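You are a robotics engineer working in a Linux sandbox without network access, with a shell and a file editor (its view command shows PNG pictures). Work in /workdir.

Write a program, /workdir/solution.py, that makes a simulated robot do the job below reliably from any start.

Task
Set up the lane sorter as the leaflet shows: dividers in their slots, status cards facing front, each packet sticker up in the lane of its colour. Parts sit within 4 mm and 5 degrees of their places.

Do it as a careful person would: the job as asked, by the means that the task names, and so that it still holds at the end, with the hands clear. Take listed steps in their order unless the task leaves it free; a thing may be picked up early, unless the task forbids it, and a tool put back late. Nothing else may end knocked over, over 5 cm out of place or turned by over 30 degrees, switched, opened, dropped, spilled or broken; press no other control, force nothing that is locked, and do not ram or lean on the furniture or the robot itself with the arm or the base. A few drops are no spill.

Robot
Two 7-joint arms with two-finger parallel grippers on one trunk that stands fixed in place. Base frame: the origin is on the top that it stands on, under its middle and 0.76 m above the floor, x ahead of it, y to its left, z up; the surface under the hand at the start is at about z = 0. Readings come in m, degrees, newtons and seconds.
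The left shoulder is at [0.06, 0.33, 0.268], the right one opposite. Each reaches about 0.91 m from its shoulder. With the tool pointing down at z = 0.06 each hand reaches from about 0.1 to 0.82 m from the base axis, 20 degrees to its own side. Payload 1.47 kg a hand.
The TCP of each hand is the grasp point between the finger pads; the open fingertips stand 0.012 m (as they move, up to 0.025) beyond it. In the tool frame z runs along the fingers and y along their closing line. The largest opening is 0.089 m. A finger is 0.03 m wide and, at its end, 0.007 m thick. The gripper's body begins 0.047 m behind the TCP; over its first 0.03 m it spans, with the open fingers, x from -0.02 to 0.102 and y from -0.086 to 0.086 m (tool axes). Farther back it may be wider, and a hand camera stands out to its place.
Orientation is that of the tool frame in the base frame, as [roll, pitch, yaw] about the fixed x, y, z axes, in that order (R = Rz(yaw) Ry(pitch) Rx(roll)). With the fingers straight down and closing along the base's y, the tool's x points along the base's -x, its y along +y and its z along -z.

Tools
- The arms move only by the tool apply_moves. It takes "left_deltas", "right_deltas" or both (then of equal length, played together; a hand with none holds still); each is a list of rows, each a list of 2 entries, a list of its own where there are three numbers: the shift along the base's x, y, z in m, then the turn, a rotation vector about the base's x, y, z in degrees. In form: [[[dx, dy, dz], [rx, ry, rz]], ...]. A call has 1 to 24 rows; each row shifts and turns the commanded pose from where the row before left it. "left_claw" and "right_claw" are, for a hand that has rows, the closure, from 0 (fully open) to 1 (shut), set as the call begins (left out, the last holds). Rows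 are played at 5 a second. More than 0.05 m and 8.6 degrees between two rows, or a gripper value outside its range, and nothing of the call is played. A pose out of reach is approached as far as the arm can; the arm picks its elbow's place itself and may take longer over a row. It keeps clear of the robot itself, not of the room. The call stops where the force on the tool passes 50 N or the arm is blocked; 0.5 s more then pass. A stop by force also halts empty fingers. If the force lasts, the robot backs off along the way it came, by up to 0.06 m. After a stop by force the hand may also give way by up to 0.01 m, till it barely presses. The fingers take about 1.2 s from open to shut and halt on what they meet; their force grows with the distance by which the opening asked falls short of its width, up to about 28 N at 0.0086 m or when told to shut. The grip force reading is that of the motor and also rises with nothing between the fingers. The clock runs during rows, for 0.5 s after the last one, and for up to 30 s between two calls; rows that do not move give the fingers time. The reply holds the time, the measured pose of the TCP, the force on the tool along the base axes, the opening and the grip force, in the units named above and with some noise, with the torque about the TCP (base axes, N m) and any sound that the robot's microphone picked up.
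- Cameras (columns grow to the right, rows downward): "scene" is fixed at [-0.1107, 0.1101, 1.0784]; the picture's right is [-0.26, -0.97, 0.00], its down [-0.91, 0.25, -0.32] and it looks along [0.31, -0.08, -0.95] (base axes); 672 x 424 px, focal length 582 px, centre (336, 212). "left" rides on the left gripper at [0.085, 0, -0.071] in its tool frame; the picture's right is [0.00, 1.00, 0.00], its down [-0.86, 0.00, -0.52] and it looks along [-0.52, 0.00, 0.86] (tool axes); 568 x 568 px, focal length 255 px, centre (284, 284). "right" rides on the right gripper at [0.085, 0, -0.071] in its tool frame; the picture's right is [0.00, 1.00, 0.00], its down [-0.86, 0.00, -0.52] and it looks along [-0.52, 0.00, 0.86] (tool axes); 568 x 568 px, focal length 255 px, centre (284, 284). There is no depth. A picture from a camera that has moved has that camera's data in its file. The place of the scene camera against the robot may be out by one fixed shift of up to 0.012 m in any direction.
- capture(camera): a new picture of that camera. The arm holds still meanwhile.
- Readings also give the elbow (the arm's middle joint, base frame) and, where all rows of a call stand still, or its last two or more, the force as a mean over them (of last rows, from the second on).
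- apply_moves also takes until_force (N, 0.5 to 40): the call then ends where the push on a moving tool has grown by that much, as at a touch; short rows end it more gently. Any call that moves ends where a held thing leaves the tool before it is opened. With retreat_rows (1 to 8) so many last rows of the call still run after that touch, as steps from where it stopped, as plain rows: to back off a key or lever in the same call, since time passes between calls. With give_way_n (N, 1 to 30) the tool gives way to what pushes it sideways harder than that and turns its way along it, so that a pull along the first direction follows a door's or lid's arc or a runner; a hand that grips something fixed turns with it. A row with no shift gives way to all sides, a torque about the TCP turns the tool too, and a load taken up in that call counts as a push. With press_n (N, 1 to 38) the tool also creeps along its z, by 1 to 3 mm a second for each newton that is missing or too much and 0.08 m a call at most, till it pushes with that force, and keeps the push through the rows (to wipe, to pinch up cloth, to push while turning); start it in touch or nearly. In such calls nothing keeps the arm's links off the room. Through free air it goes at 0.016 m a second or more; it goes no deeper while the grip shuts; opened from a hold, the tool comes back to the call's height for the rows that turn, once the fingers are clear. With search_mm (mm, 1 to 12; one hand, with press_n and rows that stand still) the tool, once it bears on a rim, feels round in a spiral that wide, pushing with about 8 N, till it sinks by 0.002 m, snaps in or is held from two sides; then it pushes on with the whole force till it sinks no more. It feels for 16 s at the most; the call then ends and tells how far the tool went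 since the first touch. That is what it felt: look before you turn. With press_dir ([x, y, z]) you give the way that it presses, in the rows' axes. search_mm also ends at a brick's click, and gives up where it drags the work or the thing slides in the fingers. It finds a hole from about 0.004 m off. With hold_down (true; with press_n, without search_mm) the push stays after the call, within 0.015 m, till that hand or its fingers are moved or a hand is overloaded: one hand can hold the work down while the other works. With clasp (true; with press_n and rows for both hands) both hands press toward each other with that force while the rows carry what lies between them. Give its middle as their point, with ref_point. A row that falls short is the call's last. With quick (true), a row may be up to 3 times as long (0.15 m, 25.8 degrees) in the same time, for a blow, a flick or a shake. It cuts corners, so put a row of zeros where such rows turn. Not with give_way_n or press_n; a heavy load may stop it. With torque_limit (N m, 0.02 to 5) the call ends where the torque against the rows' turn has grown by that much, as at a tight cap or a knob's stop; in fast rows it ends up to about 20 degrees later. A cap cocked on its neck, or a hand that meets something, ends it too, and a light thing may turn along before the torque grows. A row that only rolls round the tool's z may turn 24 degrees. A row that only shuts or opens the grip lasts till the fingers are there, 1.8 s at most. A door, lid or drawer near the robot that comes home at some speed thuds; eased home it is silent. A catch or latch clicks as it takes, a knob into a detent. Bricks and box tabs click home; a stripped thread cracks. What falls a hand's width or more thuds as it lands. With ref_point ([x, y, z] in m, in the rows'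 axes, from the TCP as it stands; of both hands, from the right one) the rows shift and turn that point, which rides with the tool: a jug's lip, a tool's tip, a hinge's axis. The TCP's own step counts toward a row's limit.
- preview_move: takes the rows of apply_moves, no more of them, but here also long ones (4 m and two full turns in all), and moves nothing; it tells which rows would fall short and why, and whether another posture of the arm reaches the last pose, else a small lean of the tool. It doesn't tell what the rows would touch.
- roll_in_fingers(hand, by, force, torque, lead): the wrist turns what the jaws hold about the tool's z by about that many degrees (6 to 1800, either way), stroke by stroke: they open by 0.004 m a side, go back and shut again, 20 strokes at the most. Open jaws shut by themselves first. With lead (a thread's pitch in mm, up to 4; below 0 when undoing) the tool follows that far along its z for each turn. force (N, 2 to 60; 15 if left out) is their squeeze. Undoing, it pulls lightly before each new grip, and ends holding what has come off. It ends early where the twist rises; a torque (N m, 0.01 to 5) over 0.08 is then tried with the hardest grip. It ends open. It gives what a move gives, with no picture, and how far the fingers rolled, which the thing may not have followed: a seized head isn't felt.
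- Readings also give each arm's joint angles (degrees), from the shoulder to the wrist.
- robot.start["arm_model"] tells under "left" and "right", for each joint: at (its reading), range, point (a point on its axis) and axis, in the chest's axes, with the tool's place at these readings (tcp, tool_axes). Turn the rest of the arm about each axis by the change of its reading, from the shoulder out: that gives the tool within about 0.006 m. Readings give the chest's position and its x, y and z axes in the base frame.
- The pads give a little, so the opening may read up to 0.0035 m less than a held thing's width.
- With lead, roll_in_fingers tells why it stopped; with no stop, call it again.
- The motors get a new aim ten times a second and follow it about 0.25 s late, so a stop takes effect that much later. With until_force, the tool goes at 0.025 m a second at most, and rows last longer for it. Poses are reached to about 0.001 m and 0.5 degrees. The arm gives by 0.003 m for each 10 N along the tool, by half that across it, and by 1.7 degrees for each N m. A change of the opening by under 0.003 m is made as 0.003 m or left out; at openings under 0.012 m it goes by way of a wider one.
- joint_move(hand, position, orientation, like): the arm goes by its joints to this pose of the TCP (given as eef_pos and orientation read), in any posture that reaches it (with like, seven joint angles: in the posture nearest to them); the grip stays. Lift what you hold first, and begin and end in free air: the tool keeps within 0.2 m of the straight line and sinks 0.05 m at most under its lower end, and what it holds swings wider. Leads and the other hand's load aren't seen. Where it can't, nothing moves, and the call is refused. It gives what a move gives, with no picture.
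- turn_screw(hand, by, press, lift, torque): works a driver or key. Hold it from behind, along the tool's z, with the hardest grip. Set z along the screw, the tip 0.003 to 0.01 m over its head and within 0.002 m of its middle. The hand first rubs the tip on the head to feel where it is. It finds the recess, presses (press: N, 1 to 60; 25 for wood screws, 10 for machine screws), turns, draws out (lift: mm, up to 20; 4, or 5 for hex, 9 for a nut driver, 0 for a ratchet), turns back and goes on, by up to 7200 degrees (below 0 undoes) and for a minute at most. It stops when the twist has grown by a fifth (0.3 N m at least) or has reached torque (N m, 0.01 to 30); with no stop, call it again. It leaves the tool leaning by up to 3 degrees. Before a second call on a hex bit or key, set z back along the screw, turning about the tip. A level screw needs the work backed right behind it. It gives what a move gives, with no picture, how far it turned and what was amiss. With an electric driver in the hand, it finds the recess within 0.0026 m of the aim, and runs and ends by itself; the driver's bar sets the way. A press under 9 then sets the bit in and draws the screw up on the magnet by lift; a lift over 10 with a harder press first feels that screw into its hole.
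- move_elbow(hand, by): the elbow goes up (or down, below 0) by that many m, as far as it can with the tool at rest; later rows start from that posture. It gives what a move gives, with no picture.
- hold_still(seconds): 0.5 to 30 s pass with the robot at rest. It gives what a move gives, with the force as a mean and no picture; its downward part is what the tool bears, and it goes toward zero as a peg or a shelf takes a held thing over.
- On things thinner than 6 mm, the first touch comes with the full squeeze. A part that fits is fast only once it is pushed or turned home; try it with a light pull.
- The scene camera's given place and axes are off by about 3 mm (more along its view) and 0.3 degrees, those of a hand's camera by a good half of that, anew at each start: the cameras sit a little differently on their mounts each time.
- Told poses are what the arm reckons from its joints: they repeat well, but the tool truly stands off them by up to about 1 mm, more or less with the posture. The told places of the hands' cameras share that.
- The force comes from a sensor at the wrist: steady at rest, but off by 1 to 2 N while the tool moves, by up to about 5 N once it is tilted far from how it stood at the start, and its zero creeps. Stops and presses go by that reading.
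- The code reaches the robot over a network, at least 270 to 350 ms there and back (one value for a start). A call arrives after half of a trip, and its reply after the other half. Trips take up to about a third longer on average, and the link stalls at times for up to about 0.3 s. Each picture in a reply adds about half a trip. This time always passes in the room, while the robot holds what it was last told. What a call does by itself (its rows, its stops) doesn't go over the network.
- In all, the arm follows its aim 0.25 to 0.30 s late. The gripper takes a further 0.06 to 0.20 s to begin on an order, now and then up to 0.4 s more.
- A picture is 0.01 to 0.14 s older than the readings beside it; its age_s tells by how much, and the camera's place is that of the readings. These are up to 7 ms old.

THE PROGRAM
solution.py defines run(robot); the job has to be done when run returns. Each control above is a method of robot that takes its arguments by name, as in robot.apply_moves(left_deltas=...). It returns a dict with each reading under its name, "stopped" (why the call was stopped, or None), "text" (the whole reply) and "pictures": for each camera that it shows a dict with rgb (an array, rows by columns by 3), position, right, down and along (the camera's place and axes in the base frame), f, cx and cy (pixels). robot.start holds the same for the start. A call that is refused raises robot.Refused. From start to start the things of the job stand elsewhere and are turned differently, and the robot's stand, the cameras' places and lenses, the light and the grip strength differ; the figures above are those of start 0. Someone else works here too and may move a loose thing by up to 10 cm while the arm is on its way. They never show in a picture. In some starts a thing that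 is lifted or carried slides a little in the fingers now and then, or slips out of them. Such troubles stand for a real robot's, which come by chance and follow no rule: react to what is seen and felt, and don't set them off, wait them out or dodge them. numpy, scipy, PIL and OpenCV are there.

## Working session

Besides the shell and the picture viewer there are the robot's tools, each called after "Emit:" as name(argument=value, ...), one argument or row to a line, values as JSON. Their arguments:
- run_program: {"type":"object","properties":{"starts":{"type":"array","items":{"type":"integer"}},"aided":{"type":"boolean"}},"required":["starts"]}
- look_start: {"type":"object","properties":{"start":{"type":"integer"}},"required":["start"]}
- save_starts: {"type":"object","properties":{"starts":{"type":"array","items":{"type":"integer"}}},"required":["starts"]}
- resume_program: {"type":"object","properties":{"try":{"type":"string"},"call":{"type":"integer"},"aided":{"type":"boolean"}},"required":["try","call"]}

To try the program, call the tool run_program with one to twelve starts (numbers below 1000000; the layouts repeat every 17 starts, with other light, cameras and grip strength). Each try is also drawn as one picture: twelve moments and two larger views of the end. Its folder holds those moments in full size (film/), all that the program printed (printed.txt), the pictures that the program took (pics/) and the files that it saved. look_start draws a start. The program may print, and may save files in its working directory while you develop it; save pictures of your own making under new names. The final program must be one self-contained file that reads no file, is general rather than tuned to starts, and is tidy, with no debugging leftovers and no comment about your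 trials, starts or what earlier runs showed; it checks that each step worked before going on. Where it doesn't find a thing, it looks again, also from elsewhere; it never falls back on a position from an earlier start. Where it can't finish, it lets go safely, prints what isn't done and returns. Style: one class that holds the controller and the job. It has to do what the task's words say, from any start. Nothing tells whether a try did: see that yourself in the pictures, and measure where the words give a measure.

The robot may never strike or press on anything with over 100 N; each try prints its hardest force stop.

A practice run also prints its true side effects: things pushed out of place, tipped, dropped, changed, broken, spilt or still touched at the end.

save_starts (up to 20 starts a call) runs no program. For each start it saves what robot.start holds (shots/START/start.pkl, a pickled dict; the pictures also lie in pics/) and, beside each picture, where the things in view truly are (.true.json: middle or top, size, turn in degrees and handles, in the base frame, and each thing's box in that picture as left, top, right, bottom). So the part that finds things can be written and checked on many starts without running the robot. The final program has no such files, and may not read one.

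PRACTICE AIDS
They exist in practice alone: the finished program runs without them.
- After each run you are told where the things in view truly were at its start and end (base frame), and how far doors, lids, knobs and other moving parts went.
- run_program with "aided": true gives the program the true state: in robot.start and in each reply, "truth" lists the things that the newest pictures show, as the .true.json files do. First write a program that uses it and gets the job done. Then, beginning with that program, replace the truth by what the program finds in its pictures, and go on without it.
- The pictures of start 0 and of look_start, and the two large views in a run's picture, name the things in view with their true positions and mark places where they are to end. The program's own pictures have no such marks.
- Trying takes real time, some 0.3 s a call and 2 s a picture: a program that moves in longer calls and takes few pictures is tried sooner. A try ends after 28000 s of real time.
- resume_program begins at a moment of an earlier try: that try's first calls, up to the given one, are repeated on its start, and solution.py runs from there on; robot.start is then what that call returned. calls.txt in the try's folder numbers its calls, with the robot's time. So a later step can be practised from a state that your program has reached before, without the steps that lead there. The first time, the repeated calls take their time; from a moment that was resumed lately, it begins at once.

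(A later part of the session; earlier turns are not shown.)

```bash
cd /workdir; sed -n 1,400p dev/core.py
```

```text
"""Set up the lane sorter as its leaflet shows: dividers, then status cards, then packets.

Every thing is modelled as a few convex blocks. It is found in the hand cameras' pictures by
trying poses against colour maps, and measured by fitting its edges to those in the picture.
Poses are 4 x 4 matrices in m; the sizes of the things are listed in mm.
"""
from contextlib import suppress
from itertools import permutations, product
from types import SimpleNamespace as Record

import cv2
import numpy as np
from scipy.ndimage import grey_closing
from scipy.optimize import least_squares
from scipy.spatial.transform import Rotation

MM = 0.001
X, Y, Z, YAW, PITCH, ROLL = range(6)

# Rough colour of each kind of surface.
LOOKS = {
    'table': (55, 58, 66), 'grey': (180, 180, 180), 'black': (28, 28, 28),
    'paper': (220, 220, 220), 'rim': (195, 205, 220), 'clear': (80, 80, 80),
    'kraft': (175, 140, 85), 'yellow': (220, 190, 35), 'blue': (75, 135, 220),
    'green': (65, 175, 85), 'red': (220, 70, 60),
}
LOOK_NAMES = list(LOOKS)
PALETTE = np.array(list(LOOKS.values()), float)
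COLOURS = ('yellow', 'blue', 'green', 'red')

# The sorter: x runs from the low front wall to the card holders, y to the left.
FLOOR = 14.5
LANES = (142.5, 47.5, -47.5, -142.5)
DIVIDER_SEATS = (-95, 0, 95)
CARD_SEAT_X, CARD_SEAT_Z = 85, 75
CLEARANCES = {'divider': 0.095, 'card': 0.055, 'packet': 0.045}
# Shifts, along and across the fingers, with which a part is offered to its seat.
SEAT_TRIALS = ((0, 0), (1.5, 0), (-1.5, 0), (0, 1), (0, -1), (3, 0), (-3, 0))
# Seen from behind the fingers, a card seems to stand this much (m) farther along them.
CARD_BIAS = 0.001
# The rack's slots, the packets (length, width, height) and the leaflet's view from above.
DIVIDER_SLOTS = [(0, y, 9) for y in (5, 50, 95)]
CARD_SLOTS = [(x, -68.5, 9) for x in (-75, -25, 25, 75)]
PACKETS = {'yellow': (124, 52, 40), 'blue': (130, 50, 31),
           'green': (120, 54, 35), 'red': (126, 48, 46)}
TRAY_FLOOR = 4
PRINT_CONTRAST = 0.035
LEAFLET_LEAN = 60
LEAFLET_STICKERS = [(54.5, y) for y in (-89.4, -118.9, -148.5, -178.0)]

# A hand's frame is the tool's, flipped so that z points up and the camera sits at -x.
TOOL_DOWN = np.diag([-1.0, 1.0, -1.0])
FULL_OPENING = 0.089
FINGER_THICKNESS = 0.008
SHOULDER_X, SHOULDER_Y = 0.06, 0.33
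WRIST_MIDDLE = -15
CARRY_Z = 0.22
OPEN_X = 0.26  # from here outward a hand can turn without meeting the robot

BLOCK_FACES = ((0, 1, 3, 2), (4, 6, 7, 5), (0, 4, 5, 1), (2, 3, 7, 6), (0, 2, 6, 4), (1, 5, 7, 3))
BLOCK_EDGES = [(a, a + bit) for a in range(8) for bit in (1, 2, 4) if not a & bit]


class LaneSorterJob:
    """The controller and the job."""

    def __init__(self, robot):
        self.robot = robot
        self.left, self.right = (
            Record(side=side, sign=sign, parent=None, load=None, mount=np.zeros(6))
            for side, sign in (('left', 1), ('right', -1)))
        self.take_readings(robot.start)
        self.failed_grips = set()
        self.base = self.model_base()
        self.rack = self.model_rack()
        self.leaflet = self.model_leaflet()
        self.dividers = [self.model_divider(number) for number in (1, 2, 3)]
        self.cards = {colour: self.model_card(colour) for colour in COLOURS}
        self.packets = {colour: self.model_packet(colour) for colour in COLOURS}
        self.parts = [*self.dividers, *self.cards.values(), *self.packets.values()]
        for part in self.parts:
            part.grip, part.done = part.grips[0], False

    # ---- The job ---------------------------------------------------------------------------

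    def run(self):
        try:
            self.prepare()
            for _ in range(3):
                for part in self.parts:
                    if not part.done:
                        self.install(part)
                if self.inspect():
                    break
        except (RuntimeError, self.robot.Refused) as trouble:
            print(f'Stopped: {trouble}.')
        self.finish()

    def prepare(self):
        """Find the sorter, read the leaflet and give each part its seat."""
        self.use(self.right)
        self.locate(self.right, self.base, (0.29, 0.0))
        self.calibrate(self.right)
        order = self.read_leaflet()
        print('Lanes from left to right:', ', '.join(order))
        for divider, y in zip(self.dividers, DIVIDER_SEATS):
            divider.seat = self.pose_mm(0, y, FLOOR)
        for colour, y in zip(order, LANES):
            self.cards[colour].seat = self.pose_mm(CARD_SEAT_X, y, CARD_SEAT_Z)
            self.packets[colour].seat = self.pose_mm(0, y, FLOOR)
        # Tallest packet first: it can be gripped over the top of any that lies close by.
        self.parts = [*self.dividers, *(self.cards[colour] for colour in order),
                      *sorted(self.packets.values(), key=lambda packet: -packet.height)]
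        self.use(self.left)
        self.calibrate(self.left)

    def calibrate(self, hand):
        """Learn how the hand's camera sits on its mount, from three views of the sorter."""
        for attempt in range(3):
            x, y = self.base.local[:2, 3]
            views = []
            for aside, z, yaw in ((0.06, 0.22, 30), (0, 0.28, 120), (-0.06, 0.22, 210)):
                self.travel(hand, self.pose(max(x, OPEN_X), y + hand.sign * aside, z,
                                            hand.sign * (yaw + 15 * attempt)))
                views.append(self.look(hand))
            if self.fit_mount(hand, views):
                return
            self.locate(hand, self.base, (x, y))
        raise RuntimeError(f'the views of the {hand.side} camera do not agree')

    def read_leaflet(self):
        """The colours of the lanes from left to right, from the leaflet's view from above."""
        x, y = self.base.local[:2, 3]
        for ahead, aside in ((0.14, -0.05), (0.2, -0.1), (0.08, 0.05), (0.14, -0.2), (0.14, 0.2)):
            self.travel(self.right, self.pose(min(x + ahead, 0.48), y + aside, 0.32, 0, -20))
            view = self.look(self.right)
            if not self.search(self.leaflet, view, (x + 0.2, y), 0.22):
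                continue
            maps = self.colour_maps(view)
            pixels = self.project(view, self.carry(self.leaflet.local, self.leaflet.stickers))
            for order in permutations(COLOURS):
                if all(self.lookup(maps[colour], pixel) > 0.3
                       for colour, pixel in zip(order, pixels)):
                    return order
        raise RuntimeError('the leaflet cannot be read')

    def install(self, part):
        """Bring a part to its seat; after any trouble look for it anew and start over."""
        lost = part.local is None
        for _ in range(8):
            hand = part.hand
            try:
                self.use(hand)
                if lost:
                    self.find(hand, part)
                self.pick(hand, part)
                self.place(hand, part)
                part.done = self.check(hand, part)
                if part.done:
                    return
                print(f'The {part.name} does not sit right yet.')
                lost = False
            except (RuntimeError, self.robot.Refused) as trouble:
                print(f'The {part.name}: {trouble}.')
                self.put_back(hand)
                lost = part.hand is hand or part.local is None
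        raise RuntimeError(f'the {part.name} will not go to its seat')

    def pick(self, hand, part):
        """Measure a part from above, go down round it, grip it and lift it."""
        self.choose_grip(hand, part)
        view = self.look_at(hand, part)
        if not self.track(part, view, (X, Y, YAW, part.tilt)):
            raise RuntimeError('it is not where it was')
        if part.kind == 'card':
            self.turn_by_print(part, view)
            self.choose_grip(hand, part)
        left, right = self.finger_margins(part, view)
        opening = part.width + left + right
        aim = part.grip @ self.pose(y=(left - right) / 2)
        self.come_over(hand, part, self.where(part) @ aim, 0.04, opening)
        self.confirm(hand, part)
        goal = self.level(self.where(part) @ aim)
        if self.feel_down(hand, goal, 3) and hand.local[Z, 3] > goal[Z, 3] + 0.004:
            if abs(left - right) > 0.002:
                self.draw_aside(hand, part, np.sign(left - right))
            raise RuntimeError('the fingers met something')
        self.confirm(hand, part)
        self.squeeze(hand, part)
        if not self.holds(hand, part):
            self.set_opening(hand, opening)
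            raise RuntimeError('the grip missed')
        part.origin = Record(parent=part.parent, local=part.local)
        self.attach(part, hand)
        hand.load = part
        # The fingers centre the part and square it up.
        along, _, up = self.carry(part.local, part.grip[:3, 3])
        along -= CARD_BIAS if part.kind == 'card' else 0
        part.local = self.pose(along, 0, up) @ np.linalg.inv(part.grip)
        self.move(hand, self.level(hand.local, rise=0.035), step=0.015)

    def confirm(self, hand, part):
        """Make sure from close by that the part stands in line between the fingers."""
        free = {'divider': (Y, YAW), 'card': (X, YAW), 'packet': (X, Y, YAW)}[part.kind]
        if not self.track(part, self.look(hand), (*free, part.tilt), reach=5):
            raise RuntimeError('it is not between the fingers')

    def place(self, hand, part):
        """Lower the held part into its seat, and let go once it bears there."""
        for attempt, (along, across) in enumerate(SEAT_TRIALS):
            goal = self.where(self.base) @ part.seat @ np.linalg.inv(part.local)
            viewpoint = self.level(goal, CARRY_Z)
            if part.kind == 'card':
                viewpoint[:2, 3] += 0.4 * (self.base.local[:2, 3] - viewpoint[:2, 3])
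            self.travel(hand, viewpoint)
            if not self.track(self.base, self.look(hand)):
                self.locate(hand, self.base, self.base.local[:2, 3])
                continue
            goal = self.where(self.base) @ part.seat @ np.linalg.inv(part.local)
            goal = goal @ self.pose_mm(along, across)
            self.come_over(hand, part, goal, CLEARANCES[part.kind])
            touched = self.feel_down(hand, self.pose(z=-0.006) @ goal,
                                     3 if part.kind == 'packet' else 5)
            # A part that has slid down in the fingers bears early; the check after it tells.
            allowance = 0.011 if part.kind == 'packet' or attempt == 0 else 0.022
            seated = touched and hand.local[Z, 3] < goal[Z, 3] + allowance
            if seated and (attempt > 0 or part.kind == 'packet' or self.base_stayed(hand)):
                self.let_go(hand, self.base)
                return
            print(f'The {part.name} did not come to rest in its seat; lifting it again.')
        raise RuntimeError('it does not go in')

    def base_stayed(self, hand):
        """Whether the sorter is still where it was measured; if not, a plate would fall over."""
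        before = self.base.local
        seen = self.track(self.base, self.look(hand), reach=5)
        moved, self.base.local = self.difference(before, self.base.local)[0], before
        return seen and moved < 0.004

    def check(self, hand, part):
        """Look at a part that was just let go, and say whether it sits in its seat."""
        return self.is_seated(part, self.look_at(hand, part), 0.0025)

    def is_seated(self, part, view, tolerance):
        before = part.local
        if part.kind == 'packet':
            seen = self.track(part, view, (X, Y, YAW, Z))
        else:
            part.local = part.seat
            seen = self.track(part, view, (Z, PITCH) if part.kind == 'divider' else (Z, ROLL))
            if part.kind == 'card':
                self.turn_by_print(part, view)
        if not seen:
            part.local = before
        *aside, up = part.local[:3, 3] - part.seat[:3, 3]
        turn = self.difference(part.local, part.seat)[1]
        down = up < (0.0035 if part.kind == 'card' else 0.006)
        return seen and down and np.hypot(*aside) < tolerance and turn < 3.5

    def inspect(self):
        """Look into each lane once more, and mark what has left its seat as not done."""
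        hand = self.right
        self.use(hand)
        confirmed = set()
        for packet in self.packets.values():
            view = self.look_at(hand, packet)
            confirmed |= {part.name for part in self.parts
                          if abs(part.seat[Y, 3] - packet.seat[Y, 3]) < 0.05
                          and self.is_seated(part, view, 0.0035)}
        for part in self.parts:
            if part.name not in confirmed:
                self.use(part.hand)
                part.done = self.is_seated(part, self.look_at(part.hand, part), 0.0035)
        return all(part.done for part in self.parts)

    def finish(self):
        for hand in (self.left, self.right):
            try:
                self.put_back(hand)
                self.park(hand)
            except (RuntimeError, self.robot.Refused) as trouble:
                print(f'The {hand.side} hand could not be cleared away: {trouble}.')
        undone = [part.name for part in self.parts if not part.done]
        print('Not done: ' + ', '.join(undone) if undone else 'The lane sorter is set up.')

    # ---- Looking for things ----------------------------------------------------------------

    def locate(self, hand, thing, centre, z=0.0):
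        """Search for a thing round a point, from one viewpoint after another."""
        x, y = centre
        for aside, height, yaw in ((0, 0.34, 20), (0, 0.3, 110), (0, 0.32, 200),
                                   (-0.15, 0.36, 160), (0.12, 0.38, 60)):
            self.travel(hand, self.pose(np.clip(x, OPEN_X, 0.42), y + hand.sign * aside, height,
                                        hand.sign * yaw))
            if self.search(thing, self.look(hand), centre, 0.24, z):
                return
        raise RuntimeError(f'the {thing.name} is not to be seen')

    def find(self, hand, part):
        """Find a part that is still to be installed."""
        middle = self.base.local[:2, 3]
        if part.kind == 'packet':
            centre = middle + (0.08, -0.33) if part.local is None else self.where(part)[:2, 3]
            self.locate(hand, part, centre, TRAY_FLOOR * MM)
            self.attach(part, self.base)
            if (np.abs(part.local[:2, 3]) < (0.09, 0.2)).all():
                part.local[Z, 3] = FLOOR * MM
            else:
                self.attach(part, None)
            return
        centre = middle + (0.06, 0.35) if self.rack.local is None else self.rack.local[:2, 3]
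        self.locate(hand, self.rack, centre)
        for aside, yaw in ((-0.04, 180), (0.02, 150), (-0.08, 90)):
            x, y = self.rack.local[:2, 3]
            self.travel(hand, self.pose(max(x, OPEN_X), y + aside, CARRY_Z, yaw))
            view = self.look(hand)
            self.track(self.rack, view)
            if self.take_stock(view, part):
                return
        # One that slipped from the fingers may have dropped into its seat.
        part.parent, part.local = self.base, part.seat
        if not self.check(hand, part):
            part.local = None
            raise RuntimeError('it is neither in the rack nor in its seat')

    def take_stock(self, view, wanted):
        """Tell the plates that are not yet installed their slots; say if the wanted is there."""
        waiting = [part for part in self.parts if part.kind != 'packet' and not part.done]
        for part in waiting:
            part.parent, part.local = self.rack, None
        slots = list(DIVIDER_SLOTS)
        for part in waiting:
            if part.kind == 'card':
                poses = [self.rack.local @ self.pose_mm(*slot) for slot in CARD_SLOTS]
                places = np.array([(*pose[:2, 3], self.angles(pose)[0]) for pose in poses])
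                scores = self.probe(part, view, places, poses[0][Z, 3])
                choices = [CARD_SLOTS[index] for index in np.argsort(-scores)]
            else:
                choices = slots
            while choices and part.local is None:
                part.local = self.pose_mm(*choices.pop(0))
                if not self.track(part, view):
                    part.local = None
        alike = self.dividers if wanted.kind == 'divider' else [wanted]
        return all(part.local is not None for part in alike)

    def look_at(self, hand, part):
        """A view of a part from above, of a plate from a little aside; it finds the sorter too."""
        for _ in range(3):
            viewpoint = self.level(self.where(part) @ part.grip, CARRY_Z)
            if part.kind != 'packet':
                centre = self.base.local[:2, 3] if part.parent is self.base else (1, 0)
                aside = viewpoint[:2, Y] * 0.06
                viewpoint[:2, 3] += aside * np.copysign(1, aside @ (centre - viewpoint[:2, 3]))
            self.travel(hand, viewpoint, FULL_OPENING if part.kind == 'packet' else None)
            view = self.look(hand)
            if part.parent is not self.base or self.track(self.base, view):
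                return view
            self.locate(hand, self.base, self.base.local[:2, 3])
        raise RuntimeError('the sorter cannot be made out')

    # ---- Gripping --------------------------------------------------------------------------

    def choose_grip(self, hand, part):
        """Choose the hand's pose in the part's frame to suit both taking it and seating it."""
        cards_stand = any(card.done for card in self.cards.values())
        choices = []
        for grip in part.grips:
            ends = self.level(self.where(part) @ grip), self.base.local @ part.seat @ grip
            camera_over_cards = cards_stand and grip[X, X] < -0.5
            if not camera_over_cards and (hand.side, id(grip)) not in self.failed_grips:
                oddness = 1500 * abs(grip[X, 3]) + 4 * abs(self.angles(grip)[1])
                choices.append((oddness + sum(self.strain(hand, end) for end in ends), grip, ends))
        for _, grip, ends in sorted(choices, key=lambda choice: choice[0]):
            if all(self.plan(hand, end)[1] for end in ends):
                part.grip = grip
                return
        part.hand = self.other(hand)
        raise RuntimeError(f'it is out of the reach of the {hand.side} hand')

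    def finger_margins(self, part, view):
        """How wide of a part to keep the fingers, on its left and on its right."""
        if part.kind != 'packet':
            return 0.01, 0.01
        if part.parent is self.base:
            return 0.004, 0.004
        pose = self.where(part) @ part.grip
        room = {1: np.inf, -1: np.inf}
        for other in self.packets.values():
            if other is part or other.done:
                continue
            tracked = other.local is not None and self.track(other, view)
            if tracked or self.search(other, view, pose[:2, 3], 0.2, TRAY_FLOOR * MM):
                x, y, _ = self.carry(np.linalg.inv(pose) @ self.where(other), other.points).T
                for side in room:
                    beside = side * y[(np.abs(x) < 0.02) & (side * y > 0)]
                    room[side] = (beside - part.width / 2).min(initial=room[side])
        return [np.clip((room[side] - FINGER_THICKNESS) / 2, 0.002, 0.012) for side in room]

    def draw_aside(self, hand, part, side):
```

```bash
cd /workdir; sed -n 400,760p dev/core.py
```

```text
    def draw_aside(self, hand, part, side):
        """With a finger resting on a lower neighbour, draw the packet away by its upper edge."""
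        self.move(hand, self.level(hand.local, rise=0.0015))
        self.squeeze(hand, part)
        if self.holds(hand, part):
            self.move(hand, hand.local @ self.pose(y=side * 0.01), step=0.005, until_force=5)
        self.set_opening(hand, part.width + 0.008)

    def squeeze(self, hand, part):
        self.set_opening(hand, part.width - 0.006 if part.kind == 'packet' else 0)

    def set_opening(self, hand, opening):
        self.move(hand, hand.local, opening=opening)

    @staticmethod
    def holds(hand, part):
        return max(part.width - 0.0045, 0.001) < hand.opening < part.width + 0.004

    def let_go(self, hand, support):
        part, hand.load = hand.load, None
        self.attach(part, support)
        self.set_opening(hand, part.width + (0.005 if part.kind == 'packet' else 0.018))

    def put_back(self, hand):
        """Set down what the hand still holds where it was taken from."""
        part = hand.load
        if part is None:
            return
        support = part.origin.parent
        pose = part.origin.local if support is None else support.local @ part.origin.local
        goal = pose @ np.linalg.inv(part.local)
        with suppress(RuntimeError):
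            self.come_over(hand, part, goal, 0.06)
        with suppress(RuntimeError):
            if hand.load:
                self.feel_down(hand, self.level(hand.local, goal[Z, 3] - 0.006), 3)
        if hand.load:
            self.let_go(hand, support)

    # ---- Poses -----------------------------------------------------------------------------

    @staticmethod
    def pose(x=0.0, y=0.0, z=0.0, yaw=0.0, pitch=0.0, roll=0.0):
        matrix = np.eye(4)
        matrix[:3, :3] = Rotation.from_euler('ZYX', (yaw, pitch, roll), degrees=True).as_matrix()
        matrix[:3, 3] = x, y, z
        return matrix

    def pose_mm(self, x=0.0, y=0.0, z=0.0, *angles):
        return self.pose(x * MM, y * MM, z * MM, *angles)

    @staticmethod
    def angles(pose):
        """Yaw, pitch and roll of a pose."""
        return Rotation.from_matrix(pose[:3, :3]).as_euler('ZYX', degrees=True)

    @staticmethod
    def carry(pose, points):
        return points @ pose[:3, :3].T + pose[:3, 3]

    @staticmethod
    def difference(first, second):
        """Distance (m) and turn (degrees) between two poses."""
        turn = Rotation.from_matrix(first[:3, :3].T @ second[:3, :3]).magnitude()
        return np.linalg.norm(first[:3, 3] - second[:3, 3]), np.degrees(turn)

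    def where(self, thing):
        """Pose in the robot's frame; a thing rides with its parent: rack, sorter or hand."""
        return thing.local if thing.parent is None else self.where(thing.parent) @ thing.local

    def attach(self, thing, parent):
        pose = self.where(thing)
        thing.parent = parent
        thing.local = pose if parent is None else np.linalg.inv(self.where(parent)) @ pose

    # ---- Models ----------------------------------------------------------------------------

    @staticmethod
    def block(xs, ys, zs):
        return np.array(list(product(sorted(xs), sorted(ys), sorted(zs))), float)

    @staticmethod
    def fence(xs, ys, z, margin):
        """Pairs of points, just inside and just outside a rectangle's sides."""
        steps = (np.arange(8) + 1) / 9
        pairs = []
        for step, side in product(steps, (0, 1)):
            inward = margin * np.array((1, -1)) * (1 - 2 * side)
            pairs.append([(xs[side] + d, np.interp(step, (0, 1), ys), z) for d in inward])
            pairs.append([(np.interp(step, (0, 1), xs), ys[side] + d, z) for d in inward])
        return np.array(pairs)

    @staticmethod
    def model(name, blocks, probes, agreement=0.5, corner_radius=0, thin=False, **details):
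        """A thing made of blocks (corners, look or six looks), with probes to find it by.

        A probe is a colour map's name, a weight, and pairs of points of which the first
        is higher in that map than the second. Agreement is the share of its edges that
        must show in a picture for it to count as seen. Of a thin thing, only the outline is used.
        """
        planes, looks, points, directions = [], [], [], []
        for corners, look in blocks:
            faces = corners[np.array(BLOCK_FACES)] * MM
            normals = np.cross(faces[:, 2] - faces[:, 0], faces[:, 3] - faces[:, 1])
            normals /= np.linalg.norm(normals, axis=1, keepdims=True)
            planes.append(np.c_[normals, -(normals * faces.mean(1)).sum(1)])
            looks.append([LOOK_NAMES.index(each) for each in np.broadcast_to(look, 6)])
            for start, end in corners[np.array(BLOCK_EDGES)]:
                length = np.linalg.norm(end - start)
                straight = length - 2 * corner_radius
                count = int(straight / 4)
                for step in range(count):
                    direction = (end - start) / length
                    distance = corner_radius + straight * (step + 0.5) / count
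                    points.append((start + direction * distance) * MM)
                    directions.append(direction)
        return Record(
            name=name, parent=None, local=None, planes=np.array(planes), looks=np.array(looks),
            corners=np.concatenate([corners for corners, _ in blocks]) * MM,
            points=np.array(points), directions=np.array(directions), agreement=agreement,
            thin=thin,
            probes=[(key, weight, np.array(pairs, float) * MM) for key, weight, pairs in probes],
            **details)

    def model_base(self):
        blocks = [(self.block((-88, 90), (-198, 198), (0, FLOOR)), 'grey'),
                  (self.block((-88, -80), (-198, 198), (FLOOR, 28)), 'grey'),
                  (self.block((80, 90), (-198, 198), (FLOOR, 75.5)), 'grey')]
        for side in (-1, 1):
            wall = self.block((-80, 80), (190 * side, 198 * side), (FLOOR, 70))
            wall[[1, 3], Z] = 40
            blocks.append((wall, 'grey'))
        for y in DIVIDER_SEATS:
            blocks.append((self.block((-80, -71), (y - 5.6, y + 5.6), (FLOOR, 40)), 'black'))
            blocks.append((self.block((71, 80), (y - 5.6, y + 5.6), (FLOOR, 56)), 'black'))
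        for y in LANES:
            blocks.append((self.block((86.5, 90), (y - 43.5, y + 43.5), (75.5, 105)), 'black'))
            blocks.append((self.block((80, 86.5), (y - 36, y + 36), (75.5, 80)), 'black'))
            for side in (-1, 1):
                post = self.block((80, 86.5), (y + 36 * side, y + 43.5 * side), (75.5, 104))
                blocks.append((post, 'black'))
        walls = self.fence((-88, 86), (-198, 198), 0, 12)
        walls[..., Z] = np.interp(walls[..., X], (-76, -60, 74), (28, 44, 74))
        holders = [((55, y + d, 50), (86, y + d, 92)) for y in LANES for d in (-25, 25)]
        ribs = [((x, y + d, z), (x, y, z))
                for y in DIVIDER_SEATS for d in (-25, 25) for x, z in ((-75, 36), (75, 48))]
        probes = [('light', 0.65, walls), ('light', 0.2, holders), ('light', 0.15, ribs)]
        return self.model('sorter base', blocks, probes)

    def model_rack(self):
        blocks = [(self.block((-100, 100), (-115, 115), (8.8, 9)), 'kraft')]
        for (x, y, z), side in product(CARD_SLOTS, (-1, 1)):
            clip = self.block((x + 1.5 * side, x + 5.5 * side), (y - 31, y + 31), (z, z + 18))
            blocks.append((clip, 'kraft'))
        cards = [((x, y + d, z + 45), (x, d - y, z + 45))
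                 for x, y, z in CARD_SLOTS for d in (-20, 20)]
        probes = [('kraft', 0.7, self.fence((-100, 100), (-115, 115), 9, 10)),
                  ('vivid', 0.3, cards)]
        return self.model('rack', blocks, probes, agreement=0.3)

    def model_leaflet(self):
        """The sheet leans back from its lower edge, which is at the origin."""
        lean = self.pose(z=8, pitch=-LEAFLET_LEAN)
        sheet = self.carry(lean, self.block((0, 297), (-210, 210), (-1, 0)))
        border = self.carry(lean, self.fence((0, 297), (-210, 210), 0, 14))
        stickers = self.carry(lean, np.array([(*spot, 0) for spot in LEAFLET_STICKERS])) * MM
        return self.model('leaflet', [(sheet, 'paper')], [('light', 1, border)], agreement=0.15,
                          stickers=stickers)

    def model_divider(self, number):
        plate = self.block((-79, 79), (-1.5, 1.5), (0, 65))
        looks = ('rim', 'rim', 'clear', 'clear', 'rim', 'rim')
        return self.model(f'divider {number}', [(plate, looks)], [], corner_radius=6,
                          kind='divider', hand=self.left, width=0.003, height=0.065,
                          grips=[self.pose_mm(0, 0, 66, yaw) for yaw in (0, 180)],
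                          tilt=ROLL)

    def model_card(self, colour):
        """The print is on the face toward -x."""
        plate = self.block((-1, 1), (-39, 39), (0, 60))
        border = self.fence((-39, 39), (15, 60), 0, 8)[..., (Z, X, Y)]
        return self.model(f'{colour} card', [(plate, colour)], [(colour, 1, border)], thin=True,
                          kind='card', hand=self.left, width=0.002, height=0.06,
                          grips=[self.pose_mm(0, 0, 63, yaw, pitch)
                                 for yaw in (90, 270) for pitch in (0, 15, -15)],
                          tilt=PITCH)

    def model_packet(self, colour):
        """The sticker is at the end toward -x, the white label at the other."""
        length, width, height = PACKETS[colour]
        sticker = -0.243 * length + np.array((-23, 23)), (-21, 21)
        label = 0.228 * length + np.array((-28, 28)), (-18, 18)
        # The card is rounded and dented, so its outline lies a little inside the full size.
        x, y = length / 2 - 0.8, width / 2 - 0.8
        box = self.block((-x, x), (-y, y), (0, height))
        blocks = [(box, 'kraft'), (self.block(*sticker, (height, height + 0.1)), colour),
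                  (self.block(*label, (height, height + 0.1)), 'paper')]
        probes = [(colour, 0.6, self.fence(*sticker, height, 6)),
                  ('light', 0.4, self.fence(*label, height, 5))]
        depth = max(12, height - 22)
        grip_z = (height - depth) * MM + self.fingertip(width * MM)
        return self.model(f'{colour} packet', blocks, probes, agreement=0.42,
                          kind='packet', hand=self.right, width=width * MM, height=height * MM,
                          grips=[self.pose(ahead, 0, grip_z) for ahead in (0, 0.02, 0.04)],
                          tilt=Z)

    @staticmethod
    def fingertip(opening):
        """How far the fingertips stand beyond the TCP at this opening."""
        return np.sqrt(0.055 ** 2 - (opening / 2 - 0.009) ** 2) - 0.0299

    # ---- Pictures --------------------------------------------------------------------------

    def look(self, hand):
        """A new view of the hand's camera, with a mask of what the gripper leaves free."""
        self.take_readings(self.robot.hold_still(seconds=0.5))
        picture = self.robot.capture(camera=hand.side)['pictures'][hand.side]
        told = np.eye(4)
        axes = np.array([picture['right'], picture['down'], picture['along']], float).T
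        told[:3, :3] = Rotation.from_matrix(axes).as_matrix()
        told[:3, 3] = picture['position']
        image = cv2.GaussianBlur(picture['rgb'].astype(np.float32), (0, 0), 0.7)
        view = Record(hand=hand, told=told, image=image, focal=picture['f'], maps=None,
                      centre=np.array([picture['cx'], picture['cy']]) - 0.5)
        half, tip = hand.opening / 2, -self.fingertip(hand.opening)
        knuckle = tip + 0.061
        pieces = [self.block((-0.021, 0.02), (-0.04, 0.04), (0.047, 0.07))]
        for side in (-1, 1):
            finger = self.block((-0.016, 0.016), (0, 1), (tip, tip + 0.036))
            finger[:, Y] = side * (half + np.tile((0, 0, 0.008, 0.017), 2))
            link = self.block((-0.016, 0.016), (0, 1), (tip + 0.036, knuckle + 0.012))
            link[:, Y] = side * np.tile((half, 0.008, half + 0.026, half + 0.034), 2)
            pieces += [finger, link]
        blocked = np.zeros(image.shape[:2], np.uint8)
        for piece in pieces:
            pixels = self.project(view, self.carry(hand.local, piece))
            cv2.fillConvexPoly(blocked, cv2.convexHull(pixels.round().astype(np.int32)), 1)
        blocked[int(view.centre[1] + 0.70 * view.focal):] = 1
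        blocked[0] = blocked[:, 0] = blocked[:, -1] = 1
        view.free = cv2.dilate(blocked, np.ones((13, 13), np.uint8)) == 0
        return view

    def camera(self, view):
        """The camera's pose: the told one, corrected by how it sits on its mount."""
        return view.told @ self.pose_mm(*view.hand.mount)

    def project(self, view, points):
        camera = self.camera(view)
        seen = (points - camera[:3, 3]) @ camera[:3, :3]
        return seen[..., :2] / np.maximum(seen[..., 2:], 1e-4) * view.focal + view.centre

    @staticmethod
    def lookup(array, pixels):
        """Nearest values; pixels outside the picture take those of its border."""
        rows = np.clip(pixels[..., 1] + 0.5, 0, array.shape[0] - 1).astype(int)
        columns = np.clip(pixels[..., 0] + 0.5, 0, array.shape[1] - 1).astype(int)
        return array[rows, columns]

    @staticmethod
    def chroma(rgb):
        return (rgb - rgb.mean(-1, keepdims=True)) / (rgb.sum(-1, keepdims=True) + 20)

    def colour_maps(self, view):
        """How much each pixel looks like each colour, like kraft, and light (0 to about 1)."""
        if view.maps is None:
            image = cv2.GaussianBlur(view.image, (0, 0), 1.0)
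            chroma = self.chroma(image)
            view.maps = {}
            for name in (*COLOURS, 'kraft'):
                wanted = self.chroma(np.array(LOOKS[name], np.float32))
                size = np.linalg.norm(wanted)
                along = chroma @ wanted / size
                across = np.sqrt(np.maximum((chroma ** 2).sum(-1) - along ** 2, 0))
                view.maps[name] = np.clip((along - 1.5 * across) / size, 0, 1)
            view.maps['vivid'] = np.max([view.maps[name] for name in COLOURS], axis=0)
            view.maps['light'] = 0.5 * np.log(image.min(-1) + 15)
            for values in view.maps.values():
                values[~view.free] = np.nan
        return view.maps

    def cast(self, view, pixels):
        """Depth, look and normal of the known surface that shows at each of these pixels."""
        camera = self.camera(view)
        rays = np.c_[(pixels - view.centre) / view.focal, np.ones(len(pixels))] @ camera[:3, :3].T
        depth = np.full(len(pixels), np.inf)
        look = np.full(len(pixels), LOOK_NAMES.index('table'))
        normal = np.zeros((len(pixels), 3))
        for thing in (self.base, self.rack, self.leaflet, *self.parts):
            if thing.local is None:
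                continue
            inverse = np.linalg.inv(self.where(thing))
            height = thing.planes @ (inverse @ camera[:, 3])
            slope = (thing.planes[..., :3] @ (inverse[:3, :3] @ rays.T)) + 1e-12
            reach = -height[..., None] / slope
            entries = np.where(slope < 0, reach, -np.inf)
            entry, leave = entries.max(1), np.where(slope > 0, reach, np.inf).min(1)
            entry[(entry > leave) | (entry < 0)] = np.inf
            hit = np.flatnonzero(entry.min(0) < depth)
            block = entry[:, hit].argmin(0)
            face = entries[block, :, hit].argmax(1)
            depth[hit] = entry[block, hit]
            look[hit] = thing.looks[block, face]
            normal[hit] = thing.planes[block, face, :3] @ inverse[:3, :3]
        return depth, look, normal

    def unhidden(self, view, points):
        """Indices of the points that neither the gripper nor a known thing hides."""
        pixels = self.project(view, points)
        free = np.flatnonzero(self.lookup(view.free, pixels))
        camera = self.camera(view)
        depth = (points[free] - camera[:3, 3]) @ camera[:3, 2]
        return free[self.cast(view, pixels[free])[0] > depth - 0.0005]

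    def outline(self, view, thing):
        """The thing's edge points in sight, each with the change of colour to expect across it."""
        pose = self.where(thing)
        seen = self.unhidden(view, self.carry(pose, thing.points))
        points = thing.points[seen]
        pixels = self.project(view, self.carry(pose, points))
        along = self.project(view, self.carry(pose, points + MM * thing.directions[seen])) - pixels
        length = np.linalg.norm(along, axis=1)
        normals = along[:, ::-1] * (-1, 1) / (length[:, None] + 1e-9)
        ahead, behind = (self.cast(view, pixels + side * normals) for side in (0.8, -0.8))
        level = (ahead[2] * behind[2]).sum(1) > 0.99
        level &= np.isclose(ahead[0], behind[0], atol=0.004)
        first, second = PALETTE[ahead[1]], PALETTE[behind[1]]
        plain = (ahead[1] == behind[1]) & (level | (first.max(1) < 75) | thing.thin)
        hue = self.chroma(first) - self.chroma(second)
        tinted = np.linalg.norm(hue, axis=1) > 0.1
        hue[level] = (first - second)[level]
        hue /= np.linalg.norm(hue, axis=1, keepdims=True) + 1e-9
        shade = np.log(first.sum(1) / second.sum(1))
        weights = np.where(tinted[:, None], hue, np.where(shade < 0, -1, 1)[:, None] / 3)
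        signed = tinted | (np.abs(shade) > 0.9)
        # What borders on black may lie in its shadow.
        sure = signed & (tinted | (np.minimum(first.max(1), second.max(1)) > 40))
        keep = (length > 0.25) & ~plain
        return Record(view=view, points=points[keep], normals=normals[keep],
                      weights=weights[keep], signed=signed[keep], sure=sure[keep],
                      axis=np.abs(thing.directions[seen][keep]).argmax(1))

    def edge_pixels(self, outline, pose):
        return self.project(outline.view, self.carry(pose, outline.points))

    def edge_strength(self, outline, pose, radius):
        """Contrast of the expected kind at half-pixel steps across each edge point."""
        offsets = np.arange(-radius - 1, radius + 1.1, 0.5)
        line = (self.edge_pixels(outline, pose)[:, None]
                + offsets[:, None] * outline.normals[:, None])
        along = (outline.normals[:, ::-1] * (1, -1))[:, None]
        colours = sum(cv2.remap(outline.view.image, (line + step * along).astype(np.float32), None,
                                cv2.INTER_LINEAR) for step in (-1.5, 0, 1.5)) / 3
        profile = (colours * outline.weights[:, None]).sum(-1)
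        level = colours.mean((1, 2))[:, None] + 25
        change = (profile[:, 4:] - profile[:, :-4]) / level
        return np.where(outline.signed[:, None], np.maximum(change, 0), np.abs(change))

    def nearest_edges(self, outline, pose, radius):
        """Offset (pixels) and strength of the picture's edge that goes with each edge point."""
        strength = self.edge_strength(outline, pose, radius + 0.5)
        before, middle, after = strength[:, :-2], strength[:, 1:-1], strength[:, 2:]
```

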